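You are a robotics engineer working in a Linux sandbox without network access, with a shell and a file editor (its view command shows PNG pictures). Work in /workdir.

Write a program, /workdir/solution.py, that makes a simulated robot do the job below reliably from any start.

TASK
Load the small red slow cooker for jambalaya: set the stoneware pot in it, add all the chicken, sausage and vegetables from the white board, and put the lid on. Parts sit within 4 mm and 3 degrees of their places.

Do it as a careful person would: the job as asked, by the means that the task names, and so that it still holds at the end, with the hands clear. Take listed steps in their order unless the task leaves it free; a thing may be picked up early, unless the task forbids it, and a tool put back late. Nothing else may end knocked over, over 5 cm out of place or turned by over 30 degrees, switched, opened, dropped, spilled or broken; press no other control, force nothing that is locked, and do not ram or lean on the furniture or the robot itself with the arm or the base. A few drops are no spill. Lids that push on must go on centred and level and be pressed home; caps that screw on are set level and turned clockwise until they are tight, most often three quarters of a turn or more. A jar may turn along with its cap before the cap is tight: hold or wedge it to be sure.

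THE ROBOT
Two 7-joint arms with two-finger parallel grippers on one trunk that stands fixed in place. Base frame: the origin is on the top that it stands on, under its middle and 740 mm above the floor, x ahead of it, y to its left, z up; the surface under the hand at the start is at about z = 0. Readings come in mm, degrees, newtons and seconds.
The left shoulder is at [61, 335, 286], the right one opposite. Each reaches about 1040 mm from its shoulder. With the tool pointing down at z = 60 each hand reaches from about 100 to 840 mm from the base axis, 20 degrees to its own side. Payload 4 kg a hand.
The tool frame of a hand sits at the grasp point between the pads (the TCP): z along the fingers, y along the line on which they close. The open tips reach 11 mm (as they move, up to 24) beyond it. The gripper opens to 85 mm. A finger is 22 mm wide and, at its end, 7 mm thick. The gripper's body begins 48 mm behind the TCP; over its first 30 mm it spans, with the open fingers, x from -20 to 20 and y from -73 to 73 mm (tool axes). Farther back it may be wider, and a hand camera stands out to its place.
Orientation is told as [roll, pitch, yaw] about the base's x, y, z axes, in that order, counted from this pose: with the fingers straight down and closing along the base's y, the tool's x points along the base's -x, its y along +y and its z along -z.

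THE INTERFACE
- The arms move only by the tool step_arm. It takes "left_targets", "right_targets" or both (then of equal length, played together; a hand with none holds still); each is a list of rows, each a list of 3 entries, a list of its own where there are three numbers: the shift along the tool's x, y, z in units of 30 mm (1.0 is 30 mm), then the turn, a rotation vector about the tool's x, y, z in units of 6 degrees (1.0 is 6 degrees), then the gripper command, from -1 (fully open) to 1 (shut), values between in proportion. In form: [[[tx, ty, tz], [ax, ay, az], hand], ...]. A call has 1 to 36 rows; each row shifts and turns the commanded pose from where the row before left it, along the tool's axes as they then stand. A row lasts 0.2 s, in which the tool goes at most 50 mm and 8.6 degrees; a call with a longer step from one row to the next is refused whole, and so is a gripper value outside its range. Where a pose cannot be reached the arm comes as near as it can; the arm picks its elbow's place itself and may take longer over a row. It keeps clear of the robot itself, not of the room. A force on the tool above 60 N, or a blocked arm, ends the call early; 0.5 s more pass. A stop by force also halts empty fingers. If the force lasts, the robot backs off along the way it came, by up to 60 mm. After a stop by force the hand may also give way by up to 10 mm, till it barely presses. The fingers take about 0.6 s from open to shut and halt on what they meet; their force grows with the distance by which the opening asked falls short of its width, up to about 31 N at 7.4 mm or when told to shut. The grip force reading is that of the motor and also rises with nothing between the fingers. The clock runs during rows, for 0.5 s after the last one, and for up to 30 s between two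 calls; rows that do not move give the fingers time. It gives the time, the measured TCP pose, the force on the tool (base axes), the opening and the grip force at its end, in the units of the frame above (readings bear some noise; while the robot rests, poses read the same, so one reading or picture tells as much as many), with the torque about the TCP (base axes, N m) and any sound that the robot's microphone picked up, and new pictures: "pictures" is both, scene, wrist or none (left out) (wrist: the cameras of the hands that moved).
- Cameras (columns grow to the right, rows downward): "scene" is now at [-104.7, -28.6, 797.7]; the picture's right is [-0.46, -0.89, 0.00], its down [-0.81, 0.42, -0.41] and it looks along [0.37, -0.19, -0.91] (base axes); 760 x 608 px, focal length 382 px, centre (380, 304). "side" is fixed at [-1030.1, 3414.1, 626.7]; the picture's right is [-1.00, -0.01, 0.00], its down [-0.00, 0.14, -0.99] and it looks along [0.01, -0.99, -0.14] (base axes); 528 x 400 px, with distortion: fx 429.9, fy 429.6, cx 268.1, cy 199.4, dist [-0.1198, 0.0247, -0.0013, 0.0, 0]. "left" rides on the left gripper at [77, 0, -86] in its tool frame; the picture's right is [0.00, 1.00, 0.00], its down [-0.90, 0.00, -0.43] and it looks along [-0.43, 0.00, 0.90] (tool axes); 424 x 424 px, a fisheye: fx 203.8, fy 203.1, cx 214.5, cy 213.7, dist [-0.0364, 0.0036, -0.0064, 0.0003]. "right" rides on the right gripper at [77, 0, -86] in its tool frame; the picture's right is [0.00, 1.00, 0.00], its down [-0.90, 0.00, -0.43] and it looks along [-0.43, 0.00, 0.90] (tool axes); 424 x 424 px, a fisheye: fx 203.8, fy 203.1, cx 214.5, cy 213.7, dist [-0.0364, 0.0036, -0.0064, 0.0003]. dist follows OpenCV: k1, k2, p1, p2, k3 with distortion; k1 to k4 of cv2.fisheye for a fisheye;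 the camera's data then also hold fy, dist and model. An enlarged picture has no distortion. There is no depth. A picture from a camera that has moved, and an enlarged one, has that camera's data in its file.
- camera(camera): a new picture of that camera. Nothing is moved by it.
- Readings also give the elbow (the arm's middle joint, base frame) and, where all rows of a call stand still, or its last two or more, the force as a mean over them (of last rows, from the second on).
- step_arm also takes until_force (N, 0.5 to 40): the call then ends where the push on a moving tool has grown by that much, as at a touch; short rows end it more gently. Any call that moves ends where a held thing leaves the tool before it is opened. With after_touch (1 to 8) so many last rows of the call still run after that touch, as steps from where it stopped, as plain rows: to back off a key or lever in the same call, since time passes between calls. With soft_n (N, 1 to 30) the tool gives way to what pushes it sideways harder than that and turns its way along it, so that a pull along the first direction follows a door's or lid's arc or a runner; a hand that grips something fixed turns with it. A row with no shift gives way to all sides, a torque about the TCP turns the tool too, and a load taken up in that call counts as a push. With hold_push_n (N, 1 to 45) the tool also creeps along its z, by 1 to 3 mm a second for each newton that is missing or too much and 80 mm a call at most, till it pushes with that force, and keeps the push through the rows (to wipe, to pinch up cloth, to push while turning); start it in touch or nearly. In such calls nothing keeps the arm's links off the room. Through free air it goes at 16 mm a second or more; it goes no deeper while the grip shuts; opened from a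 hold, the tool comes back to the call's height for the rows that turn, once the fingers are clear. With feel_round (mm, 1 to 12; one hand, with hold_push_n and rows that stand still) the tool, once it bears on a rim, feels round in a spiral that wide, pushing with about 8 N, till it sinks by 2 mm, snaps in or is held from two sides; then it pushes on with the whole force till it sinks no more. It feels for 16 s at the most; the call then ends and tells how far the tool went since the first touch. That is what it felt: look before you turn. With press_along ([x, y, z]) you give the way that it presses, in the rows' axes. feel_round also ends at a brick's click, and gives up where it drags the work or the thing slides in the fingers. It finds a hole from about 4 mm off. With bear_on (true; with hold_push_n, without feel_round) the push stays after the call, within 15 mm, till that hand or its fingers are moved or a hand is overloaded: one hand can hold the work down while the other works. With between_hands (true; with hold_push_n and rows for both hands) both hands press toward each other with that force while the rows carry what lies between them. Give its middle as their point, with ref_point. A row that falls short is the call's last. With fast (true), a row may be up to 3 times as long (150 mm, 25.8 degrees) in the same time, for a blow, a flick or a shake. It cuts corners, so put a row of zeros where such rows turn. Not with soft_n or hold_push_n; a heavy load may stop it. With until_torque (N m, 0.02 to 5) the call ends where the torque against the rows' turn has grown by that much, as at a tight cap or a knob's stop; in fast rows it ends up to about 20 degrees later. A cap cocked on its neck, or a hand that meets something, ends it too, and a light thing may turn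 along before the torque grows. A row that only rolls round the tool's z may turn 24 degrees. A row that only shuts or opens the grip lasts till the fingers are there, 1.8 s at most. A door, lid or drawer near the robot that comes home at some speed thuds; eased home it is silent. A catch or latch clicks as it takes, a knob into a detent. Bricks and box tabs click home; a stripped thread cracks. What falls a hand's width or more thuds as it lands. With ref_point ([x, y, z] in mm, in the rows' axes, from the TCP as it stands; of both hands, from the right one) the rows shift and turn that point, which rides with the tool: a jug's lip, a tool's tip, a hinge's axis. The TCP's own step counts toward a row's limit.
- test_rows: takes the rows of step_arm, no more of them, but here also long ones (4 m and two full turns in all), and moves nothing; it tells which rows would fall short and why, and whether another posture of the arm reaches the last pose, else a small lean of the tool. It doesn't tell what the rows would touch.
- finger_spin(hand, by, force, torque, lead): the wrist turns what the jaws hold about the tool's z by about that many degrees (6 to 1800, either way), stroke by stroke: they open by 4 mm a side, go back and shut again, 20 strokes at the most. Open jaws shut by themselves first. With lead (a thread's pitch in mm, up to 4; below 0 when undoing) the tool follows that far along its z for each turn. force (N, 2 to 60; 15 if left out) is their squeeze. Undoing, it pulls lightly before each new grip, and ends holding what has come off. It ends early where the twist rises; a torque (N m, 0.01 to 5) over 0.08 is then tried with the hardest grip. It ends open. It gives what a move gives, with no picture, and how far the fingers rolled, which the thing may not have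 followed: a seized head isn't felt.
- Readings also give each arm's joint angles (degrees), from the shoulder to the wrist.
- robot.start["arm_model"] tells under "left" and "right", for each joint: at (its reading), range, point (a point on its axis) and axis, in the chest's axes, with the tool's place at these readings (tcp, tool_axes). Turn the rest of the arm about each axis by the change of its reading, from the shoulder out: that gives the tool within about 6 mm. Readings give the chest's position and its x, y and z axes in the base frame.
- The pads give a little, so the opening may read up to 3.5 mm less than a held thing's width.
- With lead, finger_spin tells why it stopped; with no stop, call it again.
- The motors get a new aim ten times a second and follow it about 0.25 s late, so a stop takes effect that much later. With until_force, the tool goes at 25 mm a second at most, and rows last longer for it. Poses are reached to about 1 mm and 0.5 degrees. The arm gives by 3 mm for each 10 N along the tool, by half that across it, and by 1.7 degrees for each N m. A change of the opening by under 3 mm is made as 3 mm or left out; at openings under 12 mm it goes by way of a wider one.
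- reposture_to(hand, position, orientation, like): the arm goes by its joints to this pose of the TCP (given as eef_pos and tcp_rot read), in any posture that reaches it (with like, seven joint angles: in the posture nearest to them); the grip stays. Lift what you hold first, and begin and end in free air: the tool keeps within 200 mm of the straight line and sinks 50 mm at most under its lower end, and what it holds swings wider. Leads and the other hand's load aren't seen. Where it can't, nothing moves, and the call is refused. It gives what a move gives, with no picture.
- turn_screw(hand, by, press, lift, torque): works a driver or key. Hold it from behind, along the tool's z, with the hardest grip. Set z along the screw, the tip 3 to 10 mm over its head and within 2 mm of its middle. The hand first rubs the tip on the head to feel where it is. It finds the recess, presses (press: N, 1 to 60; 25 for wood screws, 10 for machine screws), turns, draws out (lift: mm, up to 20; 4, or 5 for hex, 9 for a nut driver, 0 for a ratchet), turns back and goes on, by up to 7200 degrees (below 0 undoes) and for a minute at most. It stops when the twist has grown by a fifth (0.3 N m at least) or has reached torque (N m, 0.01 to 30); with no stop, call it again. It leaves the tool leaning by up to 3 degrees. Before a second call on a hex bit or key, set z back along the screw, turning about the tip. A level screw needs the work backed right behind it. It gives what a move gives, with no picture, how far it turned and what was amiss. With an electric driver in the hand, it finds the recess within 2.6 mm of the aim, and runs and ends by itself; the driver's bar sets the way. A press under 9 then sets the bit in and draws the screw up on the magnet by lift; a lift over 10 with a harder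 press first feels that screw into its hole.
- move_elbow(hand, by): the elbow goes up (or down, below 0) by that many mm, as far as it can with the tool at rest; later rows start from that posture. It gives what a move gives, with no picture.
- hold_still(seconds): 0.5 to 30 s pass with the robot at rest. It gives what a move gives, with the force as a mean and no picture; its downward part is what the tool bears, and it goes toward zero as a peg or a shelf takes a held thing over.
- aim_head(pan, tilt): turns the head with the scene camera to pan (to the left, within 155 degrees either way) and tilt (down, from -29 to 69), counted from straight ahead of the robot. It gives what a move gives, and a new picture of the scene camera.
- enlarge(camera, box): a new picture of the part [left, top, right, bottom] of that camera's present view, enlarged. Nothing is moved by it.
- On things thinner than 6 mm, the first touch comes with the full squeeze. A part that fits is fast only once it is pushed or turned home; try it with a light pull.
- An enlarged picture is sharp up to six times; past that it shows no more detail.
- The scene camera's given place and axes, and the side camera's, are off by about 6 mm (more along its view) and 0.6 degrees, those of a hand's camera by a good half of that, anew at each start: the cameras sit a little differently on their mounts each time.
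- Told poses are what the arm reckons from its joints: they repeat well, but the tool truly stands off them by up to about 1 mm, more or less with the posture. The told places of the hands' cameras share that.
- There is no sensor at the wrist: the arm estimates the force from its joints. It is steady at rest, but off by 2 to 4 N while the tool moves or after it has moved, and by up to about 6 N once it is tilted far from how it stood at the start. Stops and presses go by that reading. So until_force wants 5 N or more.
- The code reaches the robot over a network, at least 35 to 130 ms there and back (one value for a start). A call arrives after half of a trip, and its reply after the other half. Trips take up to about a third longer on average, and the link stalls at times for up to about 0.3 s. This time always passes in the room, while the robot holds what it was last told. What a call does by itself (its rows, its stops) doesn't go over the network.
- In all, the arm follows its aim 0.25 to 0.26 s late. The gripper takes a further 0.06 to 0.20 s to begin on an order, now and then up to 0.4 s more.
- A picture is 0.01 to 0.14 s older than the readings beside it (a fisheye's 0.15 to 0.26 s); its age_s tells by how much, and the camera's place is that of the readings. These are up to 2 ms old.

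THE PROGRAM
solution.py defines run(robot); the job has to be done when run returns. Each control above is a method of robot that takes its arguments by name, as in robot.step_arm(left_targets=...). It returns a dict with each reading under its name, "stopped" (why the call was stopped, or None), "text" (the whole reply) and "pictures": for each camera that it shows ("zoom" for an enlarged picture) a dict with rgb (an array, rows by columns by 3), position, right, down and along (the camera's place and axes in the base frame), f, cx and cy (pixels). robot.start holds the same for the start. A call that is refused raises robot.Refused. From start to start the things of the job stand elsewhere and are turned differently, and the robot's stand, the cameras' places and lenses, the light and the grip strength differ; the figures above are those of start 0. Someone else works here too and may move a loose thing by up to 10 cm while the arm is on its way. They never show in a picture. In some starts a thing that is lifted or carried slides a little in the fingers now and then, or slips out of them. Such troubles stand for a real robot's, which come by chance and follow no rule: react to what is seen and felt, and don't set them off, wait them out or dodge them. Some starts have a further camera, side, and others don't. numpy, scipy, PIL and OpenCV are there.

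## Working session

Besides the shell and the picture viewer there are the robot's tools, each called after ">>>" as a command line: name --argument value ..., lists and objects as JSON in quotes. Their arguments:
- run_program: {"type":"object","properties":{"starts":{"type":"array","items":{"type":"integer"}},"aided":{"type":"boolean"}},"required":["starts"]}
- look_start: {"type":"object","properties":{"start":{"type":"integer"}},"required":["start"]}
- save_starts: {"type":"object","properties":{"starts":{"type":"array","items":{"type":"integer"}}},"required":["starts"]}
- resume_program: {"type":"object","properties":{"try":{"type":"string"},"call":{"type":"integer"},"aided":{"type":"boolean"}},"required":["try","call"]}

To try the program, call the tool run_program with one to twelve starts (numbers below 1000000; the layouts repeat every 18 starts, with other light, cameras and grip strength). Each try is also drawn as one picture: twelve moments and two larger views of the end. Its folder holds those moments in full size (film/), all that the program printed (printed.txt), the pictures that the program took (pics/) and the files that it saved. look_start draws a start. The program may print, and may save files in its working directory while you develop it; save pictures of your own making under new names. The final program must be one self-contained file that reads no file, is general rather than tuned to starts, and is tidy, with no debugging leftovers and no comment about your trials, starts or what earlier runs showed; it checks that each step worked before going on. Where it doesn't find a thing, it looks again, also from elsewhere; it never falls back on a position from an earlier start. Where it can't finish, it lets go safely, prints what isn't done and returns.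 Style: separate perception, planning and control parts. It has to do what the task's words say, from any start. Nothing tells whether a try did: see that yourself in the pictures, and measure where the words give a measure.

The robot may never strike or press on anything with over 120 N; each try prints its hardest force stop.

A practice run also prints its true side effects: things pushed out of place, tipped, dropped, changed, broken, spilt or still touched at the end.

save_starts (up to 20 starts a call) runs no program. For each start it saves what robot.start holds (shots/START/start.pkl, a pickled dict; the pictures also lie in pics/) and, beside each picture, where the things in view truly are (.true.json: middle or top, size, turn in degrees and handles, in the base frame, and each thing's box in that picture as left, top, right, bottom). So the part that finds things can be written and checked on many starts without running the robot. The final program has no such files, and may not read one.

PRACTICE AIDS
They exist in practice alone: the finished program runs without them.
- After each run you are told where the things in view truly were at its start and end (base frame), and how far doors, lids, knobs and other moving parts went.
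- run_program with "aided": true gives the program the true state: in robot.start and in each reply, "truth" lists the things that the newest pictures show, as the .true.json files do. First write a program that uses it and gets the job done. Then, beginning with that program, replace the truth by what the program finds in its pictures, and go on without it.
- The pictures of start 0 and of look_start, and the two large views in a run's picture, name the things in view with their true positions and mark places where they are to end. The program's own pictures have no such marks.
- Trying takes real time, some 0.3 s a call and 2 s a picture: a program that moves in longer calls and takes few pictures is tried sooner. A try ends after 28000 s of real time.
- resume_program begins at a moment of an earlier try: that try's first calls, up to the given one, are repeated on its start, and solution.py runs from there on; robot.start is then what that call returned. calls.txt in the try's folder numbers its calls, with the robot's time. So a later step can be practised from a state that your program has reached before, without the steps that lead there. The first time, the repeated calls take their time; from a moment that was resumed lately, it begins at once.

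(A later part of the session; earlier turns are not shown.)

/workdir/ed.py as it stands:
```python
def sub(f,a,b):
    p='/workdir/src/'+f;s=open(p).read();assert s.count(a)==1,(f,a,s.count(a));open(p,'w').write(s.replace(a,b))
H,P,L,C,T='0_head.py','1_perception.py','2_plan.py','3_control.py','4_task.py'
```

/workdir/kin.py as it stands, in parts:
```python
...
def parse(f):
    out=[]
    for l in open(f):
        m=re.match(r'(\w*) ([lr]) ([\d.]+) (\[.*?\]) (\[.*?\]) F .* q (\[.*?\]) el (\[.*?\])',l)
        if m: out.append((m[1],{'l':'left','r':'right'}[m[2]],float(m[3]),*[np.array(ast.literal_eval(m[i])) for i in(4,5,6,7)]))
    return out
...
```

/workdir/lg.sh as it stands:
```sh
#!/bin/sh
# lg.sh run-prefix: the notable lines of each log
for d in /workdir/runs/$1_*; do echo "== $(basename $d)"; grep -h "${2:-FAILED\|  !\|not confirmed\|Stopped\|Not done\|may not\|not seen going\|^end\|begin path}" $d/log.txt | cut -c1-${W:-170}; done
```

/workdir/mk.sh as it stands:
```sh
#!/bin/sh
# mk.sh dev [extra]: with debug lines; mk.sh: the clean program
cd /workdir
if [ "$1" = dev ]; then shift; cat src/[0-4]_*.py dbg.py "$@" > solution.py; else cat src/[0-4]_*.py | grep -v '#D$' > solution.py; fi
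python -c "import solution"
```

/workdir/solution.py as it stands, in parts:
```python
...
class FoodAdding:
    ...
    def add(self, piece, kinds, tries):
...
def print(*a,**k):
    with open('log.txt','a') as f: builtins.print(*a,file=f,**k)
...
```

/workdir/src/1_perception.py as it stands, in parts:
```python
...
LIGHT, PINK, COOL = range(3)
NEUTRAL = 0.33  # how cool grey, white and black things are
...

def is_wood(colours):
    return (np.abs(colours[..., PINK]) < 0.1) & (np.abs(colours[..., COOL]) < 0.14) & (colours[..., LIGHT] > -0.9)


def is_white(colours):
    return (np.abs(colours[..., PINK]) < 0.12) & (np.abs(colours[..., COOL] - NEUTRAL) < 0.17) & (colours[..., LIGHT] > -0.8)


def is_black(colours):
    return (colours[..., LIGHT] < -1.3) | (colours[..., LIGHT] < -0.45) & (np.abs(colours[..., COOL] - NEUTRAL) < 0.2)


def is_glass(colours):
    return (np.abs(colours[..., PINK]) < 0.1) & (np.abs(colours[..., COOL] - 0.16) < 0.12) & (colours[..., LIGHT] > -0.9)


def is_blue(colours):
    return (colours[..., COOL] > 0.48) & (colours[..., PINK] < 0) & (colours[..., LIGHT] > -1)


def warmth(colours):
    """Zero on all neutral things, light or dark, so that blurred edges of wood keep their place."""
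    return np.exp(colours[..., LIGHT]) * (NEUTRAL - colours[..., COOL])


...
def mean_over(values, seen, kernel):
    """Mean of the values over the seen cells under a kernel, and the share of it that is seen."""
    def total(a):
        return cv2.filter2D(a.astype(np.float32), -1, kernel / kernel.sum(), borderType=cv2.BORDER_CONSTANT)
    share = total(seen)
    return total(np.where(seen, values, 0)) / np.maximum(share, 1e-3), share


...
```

>>> run_program --starts '[80,81,82,83,84,85]' --aided true

```text
start 80: the program ran to its end; ended at 1067 s after 700 calls; force stops 0; side effects: none; picture: runs/042_start80/film.png
truly, at the start (base frame, mm): small red slow cooker middle [356.0, -290.0, 59.0], turned -90.0 degrees; black stoneware pot middle [217.0, -573.0, 48.0], turned -170.0 degrees; chicken piece middle [467.0, 14.0, 12.0], turned 139.0 degrees; chicken piece middle [137.0, -130.0, 12.0], turned 5.0 degrees; tomato chunk middle [462.0, 94.0, 10.0], turned -177.0 degrees; tomato chunk middle [392.0, -59.0, 18.0], turned -89.0 degrees; celery piece middle [363.0, 83.0, 17.0], turned 4.0 degrees; celery piece middle [146.0, 130.0, 9.0], turned 53.0 degrees; bell pepper piece middle [124.0, -53.0, 9.0], turned -143.0 degrees; onion wedge middle [143.0, -195.0, 10.0], turned 98.0 degrees; sausage piece middle [214.0, 51.0, 20.0], turned -96.0 degrees; sausage piece middle [357.0, 27.0, 20.0], turned -28.0 degrees; sausage piece middle [195.0, -252.0, 12.0], turned 69.0 degrees; small glass lid middle [574.0, -150.0, 26.0], turned -95.0 degrees; shrimp platter leaflet middle [642.0, 185.0, 133.0], turned -90.0 degrees; jambalaya leaflet middle [605.0, -487.0, 133.0], turned -93.0 degrees
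truly, at the end (base frame, mm): small red slow cooker middle [356.0, -290.0, 59.0], turned -90.0 degrees; black stoneware pot middle [347.0, -289.0, 84.0], turned -90.0 degrees; chicken piece middle [326.0, -253.0, 54.0], turned 120.0 degrees; chicken piece middle [331.0, -292.0, 54.0], turned -30.0 degrees; tomato chunk middle [307.0, -315.0, 58.0], turned -145.0 degrees; tomato chunk middle [396.0, -294.0, 69.0], turned -104.0 degrees; celery piece middle [390.0, -314.0, 51.0], turned -34.0 degrees; celery piece middle [418.0, -288.0, 59.0], turned -164.0 degrees; bell pepper piece middle [393.0, -262.0, 73.0], turned -145.0 degrees; onion wedge middle [392.0, -268.0, 52.0], turned 73.0 degrees; sausage piece middle [368.0, -290.0, 54.0], turned -135.0 degrees; sausage piece middle [348.0, -334.0, 54.0], turned -35.0 degrees; sausage piece middle [372.0, -244.0, 54.0], turned 3.0 degrees; small glass lid middle [346.0, -291.0, 150.0], turned -95.0 degrees; blue shrimp platter middle [368.0, 580.0, 12.0], turned -90.0 degrees; cooked shrimp middle [269.0, 375.0, 16.0], turned -20.0 degrees
truly, parts that move: small cooker dial turns from 0 (shut) to 180 (open) degrees: 0 at the start, 0 to 0 on the way, 0 at the end

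start 81: the program ran to its end; ended at 1113 s after 704 calls; force stops 0; side effects: none; picture: runs/042_start81/film.png
truly, at the start (base frame, mm): small red slow cooker middle [356.0, -190.0, 59.0], turned -90.0 degrees; black stoneware pot middle [271.0, -484.0, 48.0], turned -89.0 degrees; chicken piece middle [270.0, 165.0, 20.0], turned 152.0 degrees; chicken piece middle [170.0, 266.0, 12.0], turned 129.0 degrees; tomato chunk middle [505.0, 89.0, 10.0], turned -83.0 degrees; tomato chunk middle [447.0, 15.0, 10.0], turned -108.0 degrees; celery piece middle [251.0, -14.0, 17.0], turned 28.0 degrees; celery piece middle [483.0, 179.0, 9.0], turned -97.0 degrees; bell pepper piece middle [154.0, 40.0, 9.0], turned -105.0 degrees; onion wedge middle [153.0, -48.0, 10.0], turned -116.0 degrees; sausage piece middle [221.0, 74.0, 20.0], turned 10.0 degrees; sausage piece middle [379.0, 241.0, 12.0], turned -89.0 degrees; sausage piece middle [150.0, -118.0, 12.0], turned 20.0 degrees; small glass lid middle [587.0, -60.0, 26.0], turned -88.0 degrees; jambalaya leaflet middle [634.0, -407.0, 133.0], turned -91.0 degrees; white cutting board middle [306.0, 98.0, 4.0], turned -90.0 degrees
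truly, at the end (base frame, mm): small red slow cooker middle [356.0, -190.0, 59.0], turned -90.0 degrees; black stoneware pot middle [347.0, -190.0, 84.0], turned -90.0 degrees; chicken piece middle [371.0, -190.0, 54.0], turned 150.0 degrees; chicken piece middle [376.0, -239.0, 54.0], turned 119.0 degrees; tomato chunk middle [344.0, -254.0, 57.0], turned 129.0 degrees; tomato chunk middle [394.0, -211.0, 52.0], turned -123.0 degrees; celery piece middle [381.0, -167.0, 79.0], turned 39.0 degrees; celery piece middle [300.0, -190.0, 59.0], turned -91.0 degrees; bell pepper piece middle [402.0, -159.0, 58.0], turned 109.0 degrees; onion wedge middle [368.0, -148.0, 52.0], turned -93.0 degrees; sausage piece middle [326.0, -151.0, 54.0], turned -70.0 degrees; sausage piece middle [326.0, -227.0, 54.0], turned 62.0 degrees; sausage piece middle [331.0, -192.0, 54.0], turned -57.0 degrees; small glass lid middle [348.0, -189.0, 150.0], turned -88.0 degrees; cooked shrimp middle [269.0, 475.0, 16.0], turned -20.0 degrees; small cooker dial middle [227.0, -190.0, 49.0], turned to 0.0 degrees (shut 0.0, open 180.0)
truly, parts that move: small cooker dial turns from 0 (shut) to 180 (open) degrees: 0 at the start, 0 to 0 on the way, 0 at the end

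start 82: the program ran to its end; ended at 1051 s after 639 calls; force stops 0; side effects: none; picture: runs/042_start82/film.png
truly, at the start (base frame, mm): small red slow cooker middle [356.0, -290.0, 59.0], turned -90.0 degrees; black stoneware pot middle [186.0, -590.0, 48.0], turned -92.0 degrees; chicken piece middle [110.0, -48.0, 12.0], turned 113.0 degrees; chicken piece middle [484.0, 0.0, 12.0], turned 135.0 degrees; tomato chunk middle [446.0, -78.0, 10.0], turned 89.0 degrees; tomato chunk middle [231.0, -18.0, 18.0], turned 2.0 degrees; celery piece middle [394.0, 134.0, 13.0], turned 156.0 degrees; celery piece middle [271.0, 34.0, 17.0], turned 145.0 degrees; bell pepper piece middle [478.0, 64.0, 9.0], turned -5.0 degrees; onion wedge middle [298.0, -59.0, 18.0], turned 9.0 degrees; sausage piece middle [287.0, 97.0, 20.0], turned -34.0 degrees; sausage piece middle [106.0, 96.0, 12.0], turned -124.0 degrees; sausage piece middle [450.0, 119.0, 12.0], turned -43.0 degrees; small glass lid middle [571.0, -150.0, 26.0], turned -99.0 degrees; cooked shrimp middle [359.0, 209.0, 16.0], turned -10.0 degrees; white cutting board middle [306.0, -2.0, 4.0], turned -90.0 degrees
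truly, at the end (base frame, mm): small red slow cooker middle [356.0, -290.0, 59.0], turned -90.0 degrees; black stoneware pot middle [348.0, -290.0, 84.0], turned -90.0 degrees; chicken piece middle [392.0, -289.0, 54.0], turned 0.0 degrees; chicken piece middle [370.0, -252.0, 54.0], turned 61.0 degrees; tomato chunk middle [359.0, -289.0, 56.0], turned -22.0 degrees; celery piece middle [313.0, -311.0, 78.0], turned 119.0 degrees; celery piece middle [295.0, -320.0, 58.0], turned -108.0 degrees; bell pepper piece middle [347.0, -332.0, 74.0], turned -90.0 degrees; onion wedge middle [334.0, -321.0, 52.0], turned -141.0 degrees; sausage piece middle [327.0, -289.0, 54.0], turned -147.0 degrees; sausage piece middle [370.0, -326.0, 54.0], turned 86.0 degrees; small glass lid middle [349.0, -290.0, 150.0], turned -99.0 degrees; blue shrimp platter middle [368.0, 580.0, 12.0], turned -90.0 degrees
truly, parts that move: small cooker dial turns from 0 (shut) to 180 (open) degrees: 0 at the start, 0 to 0 on the way, 0 at the end

start 83: the program ran to its end; ended at 1051 s after 658 calls; force stops 0; side effects: none; picture: runs/042_start83/film.png
truly, at the start (base frame, mm): small red slow cooker middle [300.0, -284.0, 59.0], turned -88.0 degrees; black stoneware pot middle [320.0, -592.0, 48.0], turned 9.0 degrees; chicken piece middle [177.0, -20.0, 20.0], turned -36.0 degrees; chicken piece middle [90.0, -160.0, 12.0], turned 8.0 degrees; tomato chunk middle [284.0, 2.0, 18.0], turned -97.0 degrees; tomato chunk middle [78.0, 105.0, 10.0], turned 113.0 degrees; celery piece middle [179.0, 107.0, 17.0], turned -8.0 degrees; celery piece middle [403.0, 116.0, 9.0], turned -156.0 degrees; bell pepper piece middle [240.0, 115.0, 17.0], turned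 -38.0 degrees; onion wedge middle [225.0, 51.0, 18.0], turned 172.0 degrees; sausage piece middle [96.0, -36.0, 12.0], turned 49.0 degrees; sausage piece middle [425.0, 22.0, 12.0], turned 144.0 degrees; small glass lid middle [523.0, -157.0, 26.0], turned -90.0 degrees; shrimp platter leaflet middle [592.0, 185.0, 133.0], turned -90.0 degrees; cooked shrimp middle [399.0, 209.0, 16.0], turned -5.0 degrees; jambalaya leaflet middle [584.0, -494.0, 133.0], turned -92.0 degrees
truly, at the end (base frame, mm): small red slow cooker middle [300.0, -284.0, 59.0], turned -88.0 degrees; black stoneware pot middle [292.0, -283.0, 84.0], turned 93.0 degrees; chicken piece middle [315.0, -282.0, 54.0], turned -149.0 degrees; chicken piece middle [320.0, -336.0, 54.0], turned -58.0 degrees; tomato chunk middle [333.0, -293.0, 81.0], turned 170.0 degrees; tomato chunk middle [321.0, -221.0, 81.0], turned -102.0 degrees; celery piece middle [293.0, -238.0, 77.0], turned -84.0 degrees; celery piece middle [351.0, -279.0, 58.0], turned -76.0 degrees; bell pepper piece middle [329.0, -253.0, 72.0], turned -149.0 degrees; onion wedge middle [348.0, -250.0, 57.0], turned 134.0 degrees; sausage piece middle [337.0, -309.0, 54.0], turned -35.0 degrees; sausage piece middle [274.0, -240.0, 56.0], turned -80.0 degrees; small glass lid middle [291.0, -284.0, 150.0], turned -90.0 degrees; blue shrimp platter middle [318.0, 580.0, 12.0], turned -90.0 degrees; cooked shrimp middle [219.0, 375.0, 16.0], turned -20.0 degrees; small cooker dial middle [172.0, -289.0, 49.0], turned to 0.0 degrees (shut 0.0, open 180.0)
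truly, parts that move: small cooker dial turns from 0 (shut) to 180 (open) degrees: 0 at the start, 0 to 0 on the way, 0 at the end

start 84: the program ran to its end; ended at 961 s after 601 calls; force stops 0; side effects: none; picture: runs/042_start84/film.png
truly, at the start (base frame, mm): small red slow cooker middle [340.0, -137.0, 59.0], turned -93.0 degrees; black stoneware pot middle [292.0, -460.0, 48.0], turned -38.0 degrees; chicken piece middle [284.0, 243.0, 20.0], turned -39.0 degrees; chicken piece middle [478.0, 161.0, 12.0], turned 15.0 degrees; tomato chunk middle [488.0, 233.0, 10.0], turned -109.0 degrees; tomato chunk middle [367.0, 180.0, 18.0], turned 11.0 degrees; celery piece middle [266.0, 45.0, 17.0], turned 9.0 degrees; celery piece middle [134.0, 97.0, 9.0], turned -76.0 degrees; bell pepper piece middle [133.0, 228.0, 9.0], turned 15.0 degrees; onion wedge middle [54.0, 68.0, 10.0], turned 17.0 degrees; sausage piece middle [237.0, 177.0, 20.0], turned 59.0 degrees; sausage piece middle [115.0, -116.0, 12.0], turned 99.0 degrees; sausage piece middle [316.0, 90.0, 20.0], turned 98.0 degrees; small glass lid middle [537.0, -8.0, 26.0], turned -85.0 degrees; small cooker dial middle [211.0, -130.0, 49.0], turned to 0.0 degrees (shut 0.0, open 180.0); jambalaya leaflet middle [620.0, -367.0, 133.0], turned -91.0 degrees
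truly, at the end (base frame, mm): small red slow cooker middle [340.0, -137.0, 59.0], turned -93.0 degrees; black stoneware pot middle [332.0, -135.0, 84.0], turned -92.0 degrees; chicken piece middle [319.0, -114.0, 54.0], turned -64.0 degrees; chicken piece middle [359.0, -169.0, 54.0], turned -59.0 degrees; tomato chunk middle [319.0, -145.0, 70.0], turned -84.0 degrees; tomato chunk middle [346.0, -140.0, 57.0], turned -144.0 degrees; celery piece middle [333.0, -181.0, 68.0], turned 91.0 degrees; celery piece middle [280.0, -106.0, 58.0], turned 89.0 degrees; bell pepper piece middle [334.0, -201.0, 53.0], turned 1.0 degrees; onion wedge middle [310.0, -167.0, 52.0], turned 43.0 degrees; sausage piece middle [375.0, -134.0, 54.0], turned 53.0 degrees; sausage piece middle [354.0, -97.0, 54.0], turned 119.0 degrees; sausage piece middle [287.0, -134.0, 54.0], turned 104.0 degrees; small glass lid middle [332.0, -135.0, 150.0], turned -85.0 degrees; cooked shrimp middle [269.0, 525.0, 16.0], turned -20.0 degrees; jambalaya leaflet middle [620.0, -367.0, 133.0], turned -91.0 degrees
truly, parts that move: small cooker dial turns from 0 (shut) to 180 (open) degrees: 0 at the start, 0 to 0 on the way, 0 at the end

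start 85: the program ran to its end; ended at 1033 s after 646 calls; force stops 0; side effects: none; picture: runs/042_start85/film.png
truly, at the start (base frame, mm): small red slow cooker middle [310.0, -291.0, 59.0], turned -84.0 degrees; black stoneware pot middle [387.0, -570.0, 48.0], turned 2.0 degrees; chicken piece middle [326.0, 147.0, 12.0], turned 179.0 degrees; chicken piece middle [81.0, -46.0, 12.0], turned 12.0 degrees; tomato chunk middle [129.0, 9.0, 10.0], turned 155.0 degrees; tomato chunk middle [414.0, 18.0, 14.0], turned -142.0 degrees; celery piece middle [100.0, -163.0, 9.0], turned -38.0 degrees; celery piece middle [353.0, -39.0, 17.0], turned 81.0 degrees; bell pepper piece middle [336.0, -92.0, 17.0], turned 75.0 degrees; onion wedge middle [411.0, -42.0, 15.0], turned -152.0 degrees; sausage piece middle [298.0, 83.0, 20.0], turned 104.0 degrees; sausage piece middle [85.0, 93.0, 12.0], turned -178.0 degrees; sausage piece middle [476.0, -6.0, 12.0], turned -52.0 degrees; small glass lid middle [582.0, -147.0, 26.0], turned 93.0 degrees; shrimp platter leaflet middle [642.0, 185.0, 133.0], turned -90.0 degrees; white cutting board middle [306.0, -2.0, 4.0], turned -90.0 degrees
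truly, at the end (base frame, mm): small red slow cooker middle [310.0, -291.0, 59.0], turned -84.0 degrees; black stoneware pot middle [302.0, -293.0, 84.0], turned -84.0 degrees; chicken piece middle [325.0, -254.0, 54.0], turned 150.0 degrees; chicken piece middle [335.0, -294.0, 54.0], turned 79.0 degrees; tomato chunk middle [303.0, -308.0, 56.0], turned 101.0 degrees; tomato chunk middle [274.0, -348.0, 52.0], turned 129.0 degrees; celery piece middle [368.0, -274.0, 56.0], turned -73.0 degrees; celery piece middle [340.0, -315.0, 77.0], turned -31.0 degrees; bell pepper piece middle [303.0, -248.0, 77.0], turned 88.0 degrees; onion wedge middle [333.0, -272.0, 77.0], turned -132.0 degrees; sausage piece middle [325.0, -332.0, 54.0], turned 9.0 degrees; small glass lid middle [304.0, -294.0, 150.0], turned 93.0 degrees; small cooker dial middle [182.0, -304.0, 49.0], turned to 0.0 degrees (shut 0.0, open 180.0); blue shrimp platter middle [368.0, 580.0, 12.0], turned -90.0 degrees
truly, parts that move: small cooker dial turns from 0 (shut) to 180 (open) degrees: 0 at the start, 0 to 0 on the way, 0 at the end
```

```bash
cd /workdir && W=150 ./lg.sh 042 "FAILED\|  !\|not confirmed\|Stopped\|Not done\|may not\|not seen going\|^end\|lid on"
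```

```text
== 042_start80
FAILED piece the piece is not gripped
  not confirmed None
    ! 536 step_arm stopped in row 1 (right hand): the held thing left the tool; the commanded pose is now the measured one
FAILED piece the piece has slipped from the fingers
lid on [-0.5 -1.4  0.5] 1.0 91.3
end 1066.8 ['chicken', 'chicken', 'sausage', 'sausage', 'sausage', 'onion', 'pepper', 'celery', 'celery', 'tomato', 'tomato']
== 042_start81
    ! 445 step_arm stopped in row 6 (right hand): the held thing left the tool; the commanded pose is now the measured one
FAILED piece the piece has slipped from the fingers
FAILED piece the piece is not gripped
  not confirmed None
lid on [0.4 1.6 0.5] 1.0 90.7
end 1113.2 ['chicken', 'chicken', 'sausage', 'sausage', 'sausage', 'onion', 'pepper', 'celery', 'celery', 'tomato', 'tomato']
== 042_start82
FAILED piece the piece is not gripped
  not confirmed None
lid on [ 0.4 -0.1  0.5] 0.99 91.0
end 1050.8 ['chicken', 'chicken', 'sausage', 'sausage', 'sausage', 'onion', 'pepper', 'celery', 'celery', 'tomato', 'tomato']
== 042_start83
FAILED piece the piece is not gripped
  not confirmed None
lid on [-0.7 -1.   0.5] 0.99 91.2
end 1051.4 ['chicken', 'chicken', 'sausage', 'sausage', 'sausage', 'onion', 'pepper', 'celery', 'celery', 'tomato', 'tomato']
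== 042_start84
lid on [-0.4 -0.3  0.5] 0.99 90.8
end 961.0 ['chicken', 'chicken', 'sausage', 'sausage', 'sausage', 'onion', 'pepper', 'celery', 'celery', 'tomato', 'tomato']
== 042_start85
FAILED piece the piece is not gripped
  not confirmed None
FAILED piece the piece has slipped from the fingers
lid on [ 1.8 -0.8  0.5] 0.99 91.3
end 1033.1 ['chicken', 'chicken', 'sausage', 'sausage', 'sausage', 'onion', 'pepper', 'celery', 'celery', 'tomato', 'tomato']
```

```bash
cd /workdir && for s in 80 82 83 85; do echo == $s; grep -B5 -A6 "not gripped" runs/042_start$s/log.txt | cut -c1-210; done
```

```text
== 80
  drop [-22.    0.   56.9] score 24.6 contents 38 w 28.1 10.9
piece chicken [470.5  18.2  15. ] right tries 0 t 196.3
  grasp [465.   13.8  15. ] slant 2 score 10.8 width 29 tcp [464.7  13.5  26.4] lean 0
  piece [465.   13.8  15. ] None TRUE chicken piece err [-2.  -0.2] z [0.0, 25.0] yaw 139.0 tilt 0
  feel 0.0 None [-1.4 -0.9  3.2]
FAILED piece the piece is not gripped
piece chicken [465.   13.8  15. ] right tries 1 t 283.8
  not confirmed None
piece chicken [511.6  55.3  15. ] right tries 0 t 287.6
  grasp [511.2  56.1  15. ] slant 1 score 11.8 width 28 tcp [511.1  56.   26.4] lean 0
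  piece [511.2  56.1  15. ] None TRUE chicken piece err [-1.8  0.1] z [0.0, 25.0] yaw 143.0 tilt 0
  feel 0.0 None [-2.7  0.9  4.2]
== 82
align 0.5 0.2
piece chicken [108.  -45.3  15. ] right tries 0 t 145.0
  grasp [109.7 -47.1  15. ] slant 1 score 4.2 width 33 tcp [112.6 -47.8  28.1] lean 12
  piece [109.7 -47.1  15. ] None TRUE chicken piece err [-0.3  0.9] z [0.0, 25.0] yaw 113.0 tilt 0
  feel 0.0 None [-0.2  0.8  0.7]
FAILED piece the piece is not gripped
piece chicken [109.7 -47.1  15. ] right tries 1 t 254.3
  not confirmed None
piece chicken [487.5  -1.7  15. ] right tries 0 t 259.0
  grasp [483.    0.7  15. ] slant 2 score 11.0 width 27 tcp [483.1   0.9  26.4] lean 0
  piece [483.    0.7  15. ] None TRUE chicken piece err [-1.   0.7] z [0.0, 25.0] yaw 135.0 tilt 0
  feel 0.0 None [-0.6 -0.2  1.2]
== 83
  drop [44.   0.  74.1] score 17.1 contents 293 w 27.2 14.6
piece tomato [284.8  -0.4  15. ] right tries 0 t 712.4
  grasp [283.8   1.2  15. ] slant 1 score 11.5 width 31 tcp [283.5   1.2  34.4] lean 0
  piece [283.8   1.2  15. ] None TRUE tomato chunk err [-0.2 -0.8] z [8.0, 29.0] yaw -97.0 tilt 0
  feel 0.0 None [ 0.2 -0.8 -1. ]
FAILED piece the piece is not gripped
piece tomato [283.8   1.2  15. ] right tries 1 t 808.4
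  not confirmed None
piece tomato [189.3  13.8  15. ] right tries 0 t 812.6
  grasp [191.6  13.3  15. ] slant 1 score 11.2 width 31 tcp [191.2  13.3  34.4] lean 0
  piece [191.6  13.3  15. ] None TRUE tomato chunk err [ 0.6 -0.7] z [8.0, 29.0] yaw -92.0 tilt 0
  feel 0.0 None [-0.8  0.1 -1.4]
== 85
  drop [ 22.  -38.1  60.6] score 23.2 contents 93 w 26.8 12.4
piece sausage [295.8  79.3  15. ] right tries 0 t 332.3
  grasp [297.1  82.5  15. ] slant 1 score 11.2 width 29 tcp [297.1  82.5  34.4] lean 0
  piece [297.1  82.5  15. ] None TRUE sausage piece err [-0.9 -0.5] z [8.0, 32.0] yaw 104.0 tilt 0
  feel 0.0 None [-0.2  0.9  0.7]
FAILED piece the piece is not gripped
piece sausage [297.1  82.5  15. ] right tries 1 t 421.9
  not confirmed None
piece sausage [378.6  52.1  15. ] right tries 0 t 428.7
  grasp [374.6  53.9  15. ] slant 2 score 11.1 width 29 tcp [374.6  53.9  34.4] lean 0
  piece [374.6  53.9  15. ] None TRUE sausage piece err [-0.4 -0.1] z [8.0, 32.0] yaw 106.0 tilt 0
  feel 0.0 None [-0.7  0.6  0. ]
```

```bash
cd /workdir && ./mk.sh && awk 'length>120{print FILENAME":"NR": "length}' solution.py; grep -n -B4 -A1 '^# ------' solution.py | head -70; python - <<'E'
import ast,re,collections
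s=open('solution.py').read();t=ast.parse(s)
names=collections.Counter(re.findall(r'[A-Za-z_][A-Za-z_0-9]*',s))
defs=set()
for n in ast.walk(t):
    if isinstance(n,(ast.FunctionDef,ast.ClassDef)): defs.add(n.name)
    if isinstance(n,ast.Name) and isinstance(n.ctx,ast.Store): defs.add(n.id)
    if isinstance(n,ast.Attribute) and isinstance(n.ctx,ast.Store): defs.add(n.attr)
    if isinstance(n,ast.arg): defs.add(n.arg)
print('once',[d for d in defs if names[d]==1])
for f in ast.walk(t):
    if isinstance(f,ast.FunctionDef):
        st={n.id for n in ast.walk(f) if isinstance(n,ast.Name) and isinstance(n.ctx,ast.Store)}|{a.arg for a in f.args.args}
        ld={n.id for n in ast.walk(f) if isinstance(n,ast.Name) and isinstance(n.ctx,ast.Load)}
        u=st-ld-{'_','self'}
        if u: print(f.name,f.lineno,u)
E
wc solution.py
```

```text
solution.py:209: 125
solution.py:217: 121
solution.py:516: 121
solution.py:974: 121
solution.py:1606: 123
93-
94-
95-
96-
97:# ---------------------------------------------------------------------------
98-# Perception
99:# ---------------------------------------------------------------------------
100-
--
621-        for piece in pieces:
622-            self.food = [p for p in self.food if level_distance(p.centre, piece.centre) > 20] + [piece]
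623-
624-
625:# ---------------------------------------------------------------------------
626-# Planning
627:# ---------------------------------------------------------------------------
628-
--
1091-        costs.append(0.04 * abs(twist))
1092-    return routes, costs
1093-
1094-
1095:# ---------------------------------------------------------------------------
1096-# Control
1097:# ---------------------------------------------------------------------------
1098-
--
1271-                    return reply["stopped"]
1272-        return None
1273-
1274-
1275:# ---------------------------------------------------------------------------
1276-# The job
1277:# ---------------------------------------------------------------------------
1278-
once []
 1764  9989 82933 solution.py
```

```bash
cd /workdir && for n in 209 217 516 974 1606; do sed -n ${n}p solution.py; done; tail -c 120 src/0_head.py | cat -A | tail -5; head -3 src/1_perception.py | cat -A
```

```text
    return (np.abs(colours[..., PINK]) < 0.12) & (np.abs(colours[..., COOL] - NEUTRAL) < 0.17) & (colours[..., LIGHT] > -0.8)
    return (np.abs(colours[..., PINK]) < 0.1) & (np.abs(colours[..., COOL] - 0.16) < 0.12) & (colours[..., LIGHT] > -0.9)
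    level, share = mean_over(cool - wood, seen & plain & (np.abs(cool - wood - NEUTRAL) < 0.09) & (light > -0.5), window)
    """Tool pose that pinches the pot's rim with the outer finger tip far down on the wall, which keeps the pot level."""
        """The best way to take the piece, upright if there is room, and its width there. Grips that failed are shunned."""
ose(self.p + share * (other.p - self.p),$
                    Rotation.from_rotvec(share * spin).as_matrix() @ self.R)$
$
$
$
$
# ---------------------------------------------------------------------------$
```

```bash
cd /workdir && python - <<'E'
from ed import *
p='/workdir/src/1_perception.py';s=open(p).read().lstrip('\n');open(p,'w').write(s)
sub(P,'''def is_wood(colours):
    return (np.abs(colours[..., PINK]) < 0.1) & (np.abs(colours[..., COOL]) < 0.14) & (colours[..., LIGHT] > -0.9)


def is_white(colours):
    return (np.abs(colours[..., PINK]) < 0.12) & (np.abs(colours[..., COOL] - NEUTRAL) < 0.17) & (colours[..., LIGHT] > -0.8)


def is_black(colours):
    return (colours[..., LIGHT] < -1.3) | (colours[..., LIGHT] < -0.45) & (np.abs(colours[..., COOL] - NEUTRAL) < 0.2)


def is_glass(colours):
    return (np.abs(colours[..., PINK]) < 0.1) & (np.abs(colours[..., COOL] - 0.16) < 0.12) & (colours[..., LIGHT] > -0.9)


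def is_blue(colours):
    return (colours[..., COOL] > 0.48) & (colours[..., PINK] < 0) & (colours[..., LIGHT] > -1)
''','''def is_wood(colours):
    light, pink, cool = np.moveaxis(colours, -1, 0)
    return (np.abs(pink) < 0.1) & (np.abs(cool) < 0.14) & (light > -0.9)


def is_white(colours):
    light, pink, cool = np.moveaxis(colours, -1, 0)
    return (np.abs(pink) < 0.12) & (np.abs(cool - NEUTRAL) < 0.17) & (light > -0.8)


def is_black(colours):
    light, _, cool = np.moveaxis(colours, -1, 0)
    return (light < -1.3) | (light < -0.45) & (np.abs(cool - NEUTRAL) < 0.2)


def is_glass(colours):
    light, pink, cool = np.moveaxis(colours, -1, 0)
    return (np.abs(pink) < 0.1) & (np.abs(cool - 0.16) < 0.12) & (light > -0.9)


def is_blue(colours):
    light, pink, cool = np.moveaxis(colours, -1, 0)
    return (cool > 0.48) & (pink < 0) & (light > -1)
''')
sub(P,'''    level, share = mean_over(cool - wood, seen & plain & (np.abs(cool - wood - NEUTRAL) < 0.09) & (light > -0.5), window)
''','''    white = seen & plain & (np.abs(cool - wood - NEUTRAL) < 0.09) & (light > -0.5)
    level, share = mean_over(cool - wood, white, window)
''')
sub(L,'''"""Tool pose that pinches the pot's rim with the outer finger tip far down on the wall, which keeps the pot level."""''','''"""Tool pose that pinches the pot's rim; the outer finger tip, far down on the wall, keeps the pot level."""''')
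sub(T,'''"""The best way to take the piece, upright if there is room, and its width there. Grips that failed are shunned."""''','''"""The best way to take the piece, upright if there is room, and its width there. Shuns grips that failed."""''')
E
./mk.sh && awk 'length>120{print FILENAME":"NR": "length}' solution.py; grep -n "print" solution.py; sed -n 88,100p solution.py; ./mk.sh dev
```

```text
1049:        footprint = (place + np.linspace(-14, 14, 9)[:, None, None] * heading(yaw)
1051:        raised, taken = read_ground(piece.view, footprint)
1755:            print(f"The pot may not sit true, as {failure}.")
1760:            print(f"{missing} piece(s) of the recipe were not seen going in, and none is left on the table.")
1764:        print(f"Stopped, as {failure}.")
1768:    print(f"Not done: {', '.join(undone)}." if undone else "The cooker is loaded.")

    def toward(self, other, share):
        spin = Rotation.from_matrix(other.R @ self.R.T).as_rotvec()
        return Pose(self.p + share * (other.p - self.p),
                    Rotation.from_rotvec(share * spin).as_matrix() @ self.R)


# ---------------------------------------------------------------------------
# Perception
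# ---------------------------------------------------------------------------

# Colours are told as (light, pink, cool): log ratios, counted from the table's wood.
COLOUR_AXES = np.array([[1 / 3, 1 / 3, 1 / 3], [0.86, -1.37, 0.51], [-0.51, -0.35, 0.86]], np.float32)
```

>>> run_program --starts '[86,87,90,91,92,93]' --aided true

```text
start 86: the program ran to its end; ended at 1082 s after 686 calls; force stops 0; side effects: none; picture: runs/043_start86/film.png
truly, at the start (base frame, mm): small red slow cooker middle [351.0, -252.0, 59.0], turned -90.0 degrees; black stoneware pot middle [372.0, -535.0, 48.0], turned -10.0 degrees; chicken piece middle [272.0, 181.0, 18.0], turned 81.0 degrees; chicken piece middle [394.0, 28.0, 20.0], turned -76.0 degrees; tomato chunk middle [492.0, 76.0, 10.0], turned -117.0 degrees; tomato chunk middle [453.0, 135.0, 10.0], turned 8.0 degrees; celery piece middle [464.0, 189.0, 9.0], turned 45.0 degrees; celery piece middle [263.0, 81.0, 17.0], turned -60.0 degrees; bell pepper piece middle [106.0, 45.0, 9.0], turned -7.0 degrees; onion wedge middle [141.0, 199.0, 10.0], turned -101.0 degrees; sausage piece middle [216.0, 145.0, 20.0], turned 168.0 degrees; sausage piece middle [329.0, -23.0, 20.0], turned 23.0 degrees; sausage piece middle [175.0, -206.0, 12.0], turned 47.0 degrees; small glass lid middle [576.0, -101.0, 26.0], turned -99.0 degrees; jambalaya leaflet middle [642.0, -440.0, 133.0], turned -90.0 degrees; small cooker dial middle [222.0, -251.0, 49.0], turned to 0.0 degrees (shut 0.0, open 180.0)
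truly, at the end (base frame, mm): small red slow cooker middle [351.0, -252.0, 59.0], turned -90.0 degrees; black stoneware pot middle [343.0, -251.0, 84.0], turned -90.0 degrees; chicken piece middle [289.0, -246.0, 54.0], turned -9.0 degrees; chicken piece middle [365.0, -248.0, 54.0], turned -151.0 degrees; tomato chunk middle [371.0, -215.0, 59.0], turned 147.0 degrees; tomato chunk middle [307.0, -221.0, 56.0], turned -59.0 degrees; celery piece middle [377.0, -191.0, 58.0], turned 33.0 degrees; celery piece middle [342.0, -293.0, 79.0], turned -90.0 degrees; bell pepper piece middle [341.0, -316.0, 58.0], turned -54.0 degrees; onion wedge middle [334.0, -240.0, 52.0], turned 114.0 degrees; sausage piece middle [319.0, -290.0, 54.0], turned 95.0 degrees; sausage piece middle [342.0, -207.0, 54.0], turned -66.0 degrees; sausage piece middle [365.0, -290.0, 54.0], turned -99.0 degrees; small glass lid middle [343.0, -250.0, 150.0], turned -99.0 degrees; cooked shrimp middle [269.0, 425.0, 16.0], turned -20.0 degrees; small cooker dial middle [222.0, -251.0, 49.0], turned to 0.0 degrees (shut 0.0, open 180.0)
truly, parts that move: small cooker dial turns from 0 (shut) to 180 (open) degrees: 0 at the start, 0 to 0 on the way, 0 at the end

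start 87: the program ran to its end; ended at 976 s after 638 calls; force stops 0; side effects: none; picture: runs/043_start87/film.png
truly, at the start (base frame, mm): small red slow cooker middle [356.0, -190.0, 59.0], turned -90.0 degrees; black stoneware pot middle [343.0, -520.0, 48.0], turned 151.0 degrees; chicken piece middle [306.0, 68.0, 20.0], turned -7.0 degrees; chicken piece middle [282.0, 244.0, 12.0], turned 33.0 degrees; tomato chunk middle [414.0, 221.0, 10.0], turned -88.0 degrees; tomato chunk middle [476.0, 121.0, 10.0], turned 101.0 degrees; celery piece middle [411.0, 105.0, 14.0], turned 100.0 degrees; celery piece middle [123.0, -57.0, 9.0], turned -4.0 degrees; bell pepper piece middle [205.0, 270.0, 13.0], turned -85.0 degrees; onion wedge middle [237.0, 80.0, 18.0], turned 134.0 degrees; sausage piece middle [88.0, 103.0, 12.0], turned -58.0 degrees; sausage piece middle [490.0, 193.0, 12.0], turned 28.0 degrees; sausage piece middle [145.0, 97.0, 12.0], turned 123.0 degrees; small glass lid middle [528.0, -25.0, 26.0], turned -90.0 degrees; cooked shrimp middle [449.0, 309.0, 16.0], turned -5.0 degrees; cooked shrimp middle [359.0, 309.0, 16.0], turned -10.0 degrees
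truly, at the end (base frame, mm): small red slow cooker middle [356.0, -190.0, 59.0], turned -90.0 degrees; black stoneware pot middle [347.0, -189.0, 84.0], turned 89.0 degrees; chicken piece middle [348.0, -233.0, 54.0], turned -90.0 degrees; chicken piece middle [324.0, -188.0, 54.0], turned -81.0 degrees; tomato chunk middle [381.0, -168.0, 91.0], turned -107.0 degrees; tomato chunk middle [308.0, -234.0, 52.0], turned -162.0 degrees; celery piece middle [396.0, -190.0, 78.0], turned 90.0 degrees; celery piece middle [370.0, -151.0, 75.0], turned -120.0 degrees; onion wedge middle [291.0, -208.0, 51.0], turned 98.0 degrees; sausage piece middle [386.0, -212.0, 54.0], turned -40.0 degrees; sausage piece middle [386.0, -168.0, 54.0], turned 19.0 degrees; sausage piece middle [348.0, -145.0, 54.0], turned -11.0 degrees; small glass lid middle [348.0, -189.0, 150.0], turned -90.0 degrees; cooked shrimp middle [269.0, 475.0, 16.0], turned -20.0 degrees; small cooker dial middle [227.0, -190.0, 49.0], turned to 0.0 degrees (shut 0.0, open 180.0); cooked shrimp middle [268.0, 392.0, 16.0], turned 20.0 degrees
truly, parts that move: small cooker dial turns from 0 (shut) to 180 (open) degrees: 0 at the start, 0 to 0 on the way, 0 at the end

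start 90: the program ran to its end; ended at 916 s after 577 calls; force stops 0; side effects: none; picture: runs/043_start90/film.png
truly, at the start (base frame, mm): small red slow cooker middle [306.0, -190.0, 59.0], turned -90.0 degrees; black stoneware pot middle [286.0, -476.0, 48.0], turned -84.0 degrees; chicken piece middle [333.0, 53.0, 20.0], turned -175.0 degrees; chicken piece middle [307.0, 1.0, 20.0], turned -146.0 degrees; tomato chunk middle [336.0, 107.0, 18.0], turned 9.0 degrees; tomato chunk middle [240.0, 5.0, 18.0], turned 173.0 degrees; celery piece middle [84.0, 42.0, 9.0], turned 159.0 degrees; celery piece middle [49.0, 135.0, 9.0], turned 154.0 degrees; bell pepper piece middle [221.0, 131.0, 17.0], turned 9.0 degrees; onion wedge middle [420.0, 147.0, 10.0], turned 121.0 degrees; sausage piece middle [151.0, 111.0, 17.0], turned 82.0 degrees; sausage piece middle [390.0, 207.0, 12.0], turned -101.0 degrees; sausage piece middle [244.0, 178.0, 20.0], turned -101.0 degrees; small glass lid middle [504.0, -46.0, 26.0], turned -95.0 degrees; shrimp platter leaflet middle [592.0, 285.0, 133.0], turned -90.0 degrees; cooked shrimp middle [399.0, 309.0, 16.0], turned -5.0 degrees
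truly, at the end (base frame, mm): small red slow cooker middle [306.0, -190.0, 59.0], turned -90.0 degrees; black stoneware pot middle [297.0, -190.0, 84.0], turned -90.0 degrees; chicken piece middle [318.0, -190.0, 54.0], turned -131.0 degrees; chicken piece middle [281.0, -192.0, 54.0], turned 175.0 degrees; tomato chunk middle [340.0, -170.0, 72.0], turned 29.0 degrees; tomato chunk middle [319.0, -231.0, 74.0], turned 112.0 degrees; celery piece middle [358.0, -187.0, 51.0], turned 90.0 degrees; celery piece middle [355.0, -204.0, 75.0], turned -21.0 degrees; bell pepper piece middle [339.0, -216.0, 63.0], turned -37.0 degrees; sausage piece middle [280.0, -162.0, 54.0], turned 18.0 degrees; sausage piece middle [319.0, -152.0, 54.0], turned -41.0 degrees; sausage piece middle [298.0, -236.0, 54.0], turned 146.0 degrees; small glass lid middle [297.0, -189.0, 150.0], turned -95.0 degrees; jambalaya leaflet middle [561.0, -405.0, 133.0], turned -86.0 degrees; cooked shrimp middle [219.0, 475.0, 16.0], turned -20.0 degrees; blue shrimp platter middle [318.0, 680.0, 12.0], turned -90.0 degrees
truly, parts that move: small cooker dial turns from 0 (shut) to 180 (open) degrees: 0 at the start, 0 to 0 on the way, 0 at the end

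start 91: the program ran to its end; ended at 921 s after 590 calls; force stops 0; side effects: none; picture: runs/043_start91/film.png
truly, at the start (base frame, mm): small red slow cooker middle [356.0, -140.0, 59.0], turned -90.0 degrees; black stoneware pot middle [320.0, -481.0, 48.0], turned -138.0 degrees; chicken piece middle [358.0, 97.0, 20.0], turned 115.0 degrees; chicken piece middle [262.0, 32.0, 20.0], turned 78.0 degrees; tomato chunk middle [469.0, 212.0, 10.0], turned -81.0 degrees; tomato chunk middle [372.0, 170.0, 18.0], turned -26.0 degrees; celery piece middle [269.0, 108.0, 17.0], turned 108.0 degrees; celery piece middle [315.0, 300.0, 14.0], turned 143.0 degrees; bell pepper piece middle [144.0, 157.0, 9.0], turned -33.0 degrees; onion wedge middle [138.0, 90.0, 10.0], turned -171.0 degrees; sausage piece middle [159.0, 9.0, 12.0], turned 48.0 degrees; sausage piece middle [177.0, -172.0, 12.0], turned 61.0 degrees; sausage piece middle [102.0, 229.0, 12.0], turned -134.0 degrees; small glass lid middle [567.0, 5.0, 26.0], turned -99.0 degrees; white cutting board middle [319.0, 137.0, 4.0], turned -90.0 degrees; small cooker dial middle [227.0, -140.0, 49.0], turned to 0.0 degrees (shut 0.0, open 180.0)
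truly, at the end (base frame, mm): small red slow cooker middle [356.0, -140.0, 59.0], turned -90.0 degrees; black stoneware pot middle [350.0, -141.0, 84.0], turned -89.0 degrees; chicken piece middle [373.0, -179.0, 54.0], turned 118.0 degrees; chicken piece middle [338.0, -122.0, 54.0], turned 62.0 degrees; tomato chunk middle [297.0, -173.0, 59.0], turned 18.0 degrees; tomato chunk middle [311.0, -117.0, 84.0], turned -27.0 degrees; celery piece middle [373.0, -137.0, 51.0], turned 73.0 degrees; bell pepper piece middle [305.0, -143.0, 72.0], turned -2.0 degrees; sausage piece middle [371.0, -104.0, 54.0], turned -23.0 degrees; sausage piece middle [328.0, -179.0, 54.0], turned 74.0 degrees; sausage piece middle [403.0, -141.0, 54.0], turned -89.0 degrees; small glass lid middle [349.0, -141.0, 150.0], turned -98.0 degrees; cooked shrimp middle [269.0, 525.0, 16.0], turned -20.0 degrees; cooked shrimp middle [268.0, 442.0, 16.0], turned 20.0 degrees; cooked shrimp middle [360.0, 525.0, 16.0], turned -30.0 degrees; blue shrimp platter middle [368.0, 730.0, 12.0], turned -90.0 degrees
truly, parts that move: small cooker dial turns from 0 (shut) to 180 (open) degrees: 0 at the start, 0 to 0 on the way, 0 at the end

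start 92: the program ran to its end; ended at 938 s after 585 calls; force stops 0; side effects: none; picture: runs/043_start92/film.png
truly, at the start (base frame, mm): small red slow cooker middle [304.0, -391.0, 59.0], turned -83.0 degrees; black stoneware pot middle [242.0, -705.0, 48.0], turned -7.0 degrees; chicken piece middle [112.0, -51.0, 12.0], turned 10.0 degrees; chicken piece middle [110.0, -236.0, 12.0], turned 31.0 degrees; tomato chunk middle [475.0, -31.0, 10.0], turned -91.0 degrees; tomato chunk middle [372.0, -9.0, 18.0], turned 81.0 degrees; celery piece middle [44.0, -160.0, 9.0], turned -65.0 degrees; celery piece middle [370.0, -81.0, 17.0], turned 139.0 degrees; bell pepper piece middle [286.0, -155.0, 17.0], turned -51.0 degrees; onion wedge middle [308.0, -76.0, 18.0], turned 137.0 degrees; sausage piece middle [289.0, -12.0, 20.0], turned -147.0 degrees; sausage piece middle [157.0, 42.0, 12.0], turned -97.0 degrees; sausage piece middle [217.0, -93.0, 20.0], turned -65.0 degrees; small glass lid middle [555.0, -243.0, 26.0], turned -90.0 degrees; jambalaya leaflet middle [621.0, -619.0, 133.0], turned -90.0 degrees; shrimp platter leaflet middle [642.0, 85.0, 133.0], turned -90.0 degrees
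truly, at the end (base frame, mm): small red slow cooker middle [304.0, -391.0, 59.0], turned -83.0 degrees; black stoneware pot middle [296.0, -392.0, 84.0], turned -82.0 degrees; chicken piece middle [297.0, -439.0, 54.0], turned -88.0 degrees; chicken piece middle [354.0, -392.0, 54.0], turned 2.0 degrees; tomato chunk middle [290.0, -401.0, 57.0], turned 171.0 degrees; tomato chunk middle [304.0, -415.0, 76.0], turned 59.0 degrees; celery piece middle [324.0, -417.0, 55.0], turned -142.0 degrees; celery piece middle [322.0, -447.0, 65.0], turned 139.0 degrees; bell pepper piece middle [261.0, -385.0, 51.0], turned -100.0 degrees; onion wedge middle [344.0, -431.0, 57.0], turned 38.0 degrees; sausage piece middle [319.0, -391.0, 54.0], turned 155.0 degrees; sausage piece middle [346.0, -358.0, 56.0], turned 87.0 degrees; sausage piece middle [317.0, -355.0, 54.0], turned 178.0 degrees; small glass lid middle [297.0, -393.0, 150.0], turned -90.0 degrees; small cooker dial middle [176.0, -408.0, 49.0], turned to 0.0 degrees (shut 0.0, open 180.0)
truly, parts that move: small cooker dial turns from 0 (shut) to 180 (open) degrees: 0 at the start, 0 to 0 on the way, 0 at the end

start 93: the program ran to its end; ended at 1053 s after 675 calls; force stops 0; side effects: none; picture: runs/043_start93/film.png
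truly, at the start (base frame, mm): small red slow cooker middle [264.0, -250.0, 59.0], turned -86.0 degrees; black stoneware pot middle [265.0, -552.0, 48.0], turned -100.0 degrees; chicken piece middle [198.0, -63.0, 20.0], turned 152.0 degrees; chicken piece middle [334.0, 127.0, 20.0], turned -157.0 degrees; tomato chunk middle [274.0, 4.0, 18.0], turned 18.0 degrees; tomato chunk middle [423.0, 145.0, 10.0], turned -81.0 degrees; celery piece middle [187.0, 5.0, 17.0], turned 144.0 degrees; celery piece middle [252.0, 197.0, 13.0], turned -108.0 degrees; bell pepper piece middle [433.0, 85.0, 9.0], turned 118.0 degrees; onion wedge middle [44.0, -142.0, 10.0], turned 40.0 degrees; sausage piece middle [108.0, 53.0, 12.0], turned -92.0 degrees; sausage piece middle [343.0, 18.0, 20.0], turned 120.0 degrees; sausage piece middle [317.0, 183.0, 17.0], turned 116.0 degrees; small glass lid middle [509.0, -95.0, 26.0], turned -81.0 degrees; jambalaya leaflet middle [579.0, -447.0, 133.0], turned -85.0 degrees; white cutting board middle [256.0, 48.0, 4.0], turned -90.0 degrees
truly, at the end (base frame, mm): small red slow cooker middle [264.0, -250.0, 59.0], turned -86.0 degrees; black stoneware pot middle [255.0, -251.0, 84.0], turned -86.0 degrees; chicken piece middle [295.0, -228.0, 54.0], turned -152.0 degrees; chicken piece middle [246.0, -268.0, 54.0], turned -119.0 degrees; tomato chunk middle [320.0, -250.0, 58.0], turned -33.0 degrees; tomato chunk middle [207.0, -283.0, 56.0], turned -120.0 degrees; celery piece middle [264.0, -297.0, 56.0], turned 116.0 degrees; celery piece middle [263.0, -236.0, 66.0], turned -155.0 degrees; bell pepper piece middle [244.0, -306.0, 52.0], turned 117.0 degrees; onion wedge middle [245.0, -231.0, 52.0], turned 89.0 degrees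; sausage piece middle [301.0, -278.0, 54.0], turned -122.0 degrees; sausage piece middle [212.0, -251.0, 54.0], turned 37.0 degrees; sausage piece middle [227.0, -201.0, 54.0], turned -36.0 degrees; small glass lid middle [254.0, -250.0, 150.0], turned -81.0 degrees; cooked shrimp middle [219.0, 425.0, 16.0], turned -20.0 degrees; blue shrimp platter middle [318.0, 630.0, 12.0], turned -90.0 degrees
truly, parts that move: small cooker dial turns from 0 (shut) to 180 (open) degrees: 0 at the start, 0 to 0 on the way, 0 at the end
```

```bash
cd /workdir && W=130 ./lg.sh 043 "FAILED\|  !\|Stopped\|Not done\|may not\|not seen going\|^end\|lid on"
```

```text
== 043_start86
    ! 119 step_arm stopped in row 2 (right hand): the held thing left the tool; the commanded pose is now the measured one
FAILED piece the piece is not gripped
lid on [-0.4  1.3  0.5] 1.0 90.7
end 1082.3 ['chicken', 'chicken', 'sausage', 'sausage', 'sausage', 'onion', 'pepper', 'celery', 'celery', 'tomato', 'tomato']
== 043_start87
FAILED piece the piece has slipped from the fingers
FAILED piece the piece has slipped from the fingers
lid on [0.6 0.2 0.5] 1.0 91.0
end 976.4 ['chicken', 'chicken', 'sausage', 'sausage', 'sausage', 'onion', 'pepper', 'celery', 'celery', 'tomato', 'tomato']
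== 043_start90
lid on [-0.1  1.2  0.5] 0.98 91.0
end 916.4 ['chicken', 'chicken', 'sausage', 'sausage', 'sausage', 'onion', 'pepper', 'celery', 'celery', 'tomato', 'tomato']
== 043_start91
lid on [-0.5  0.2  0.5] 1.0 91.0
end 921.1 ['chicken', 'chicken', 'sausage', 'sausage', 'sausage', 'onion', 'pepper', 'celery', 'celery', 'tomato', 'tomato']
== 043_start92
lid on [ 0.8 -1.1  0.5] 0.99 91.3
end 938.0 ['chicken', 'chicken', 'sausage', 'sausage', 'sausage', 'onion', 'pepper', 'celery', 'celery', 'tomato', 'tomato']
== 043_start93
FAILED piece the piece is not gripped
lid on [-0.9  1.3  0.5] 0.98 90.3
end 1052.5 ['chicken', 'chicken', 'sausage', 'sausage', 'sausage', 'onion', 'pepper', 'celery', 'celery', 'tomato', 'tomato']
```

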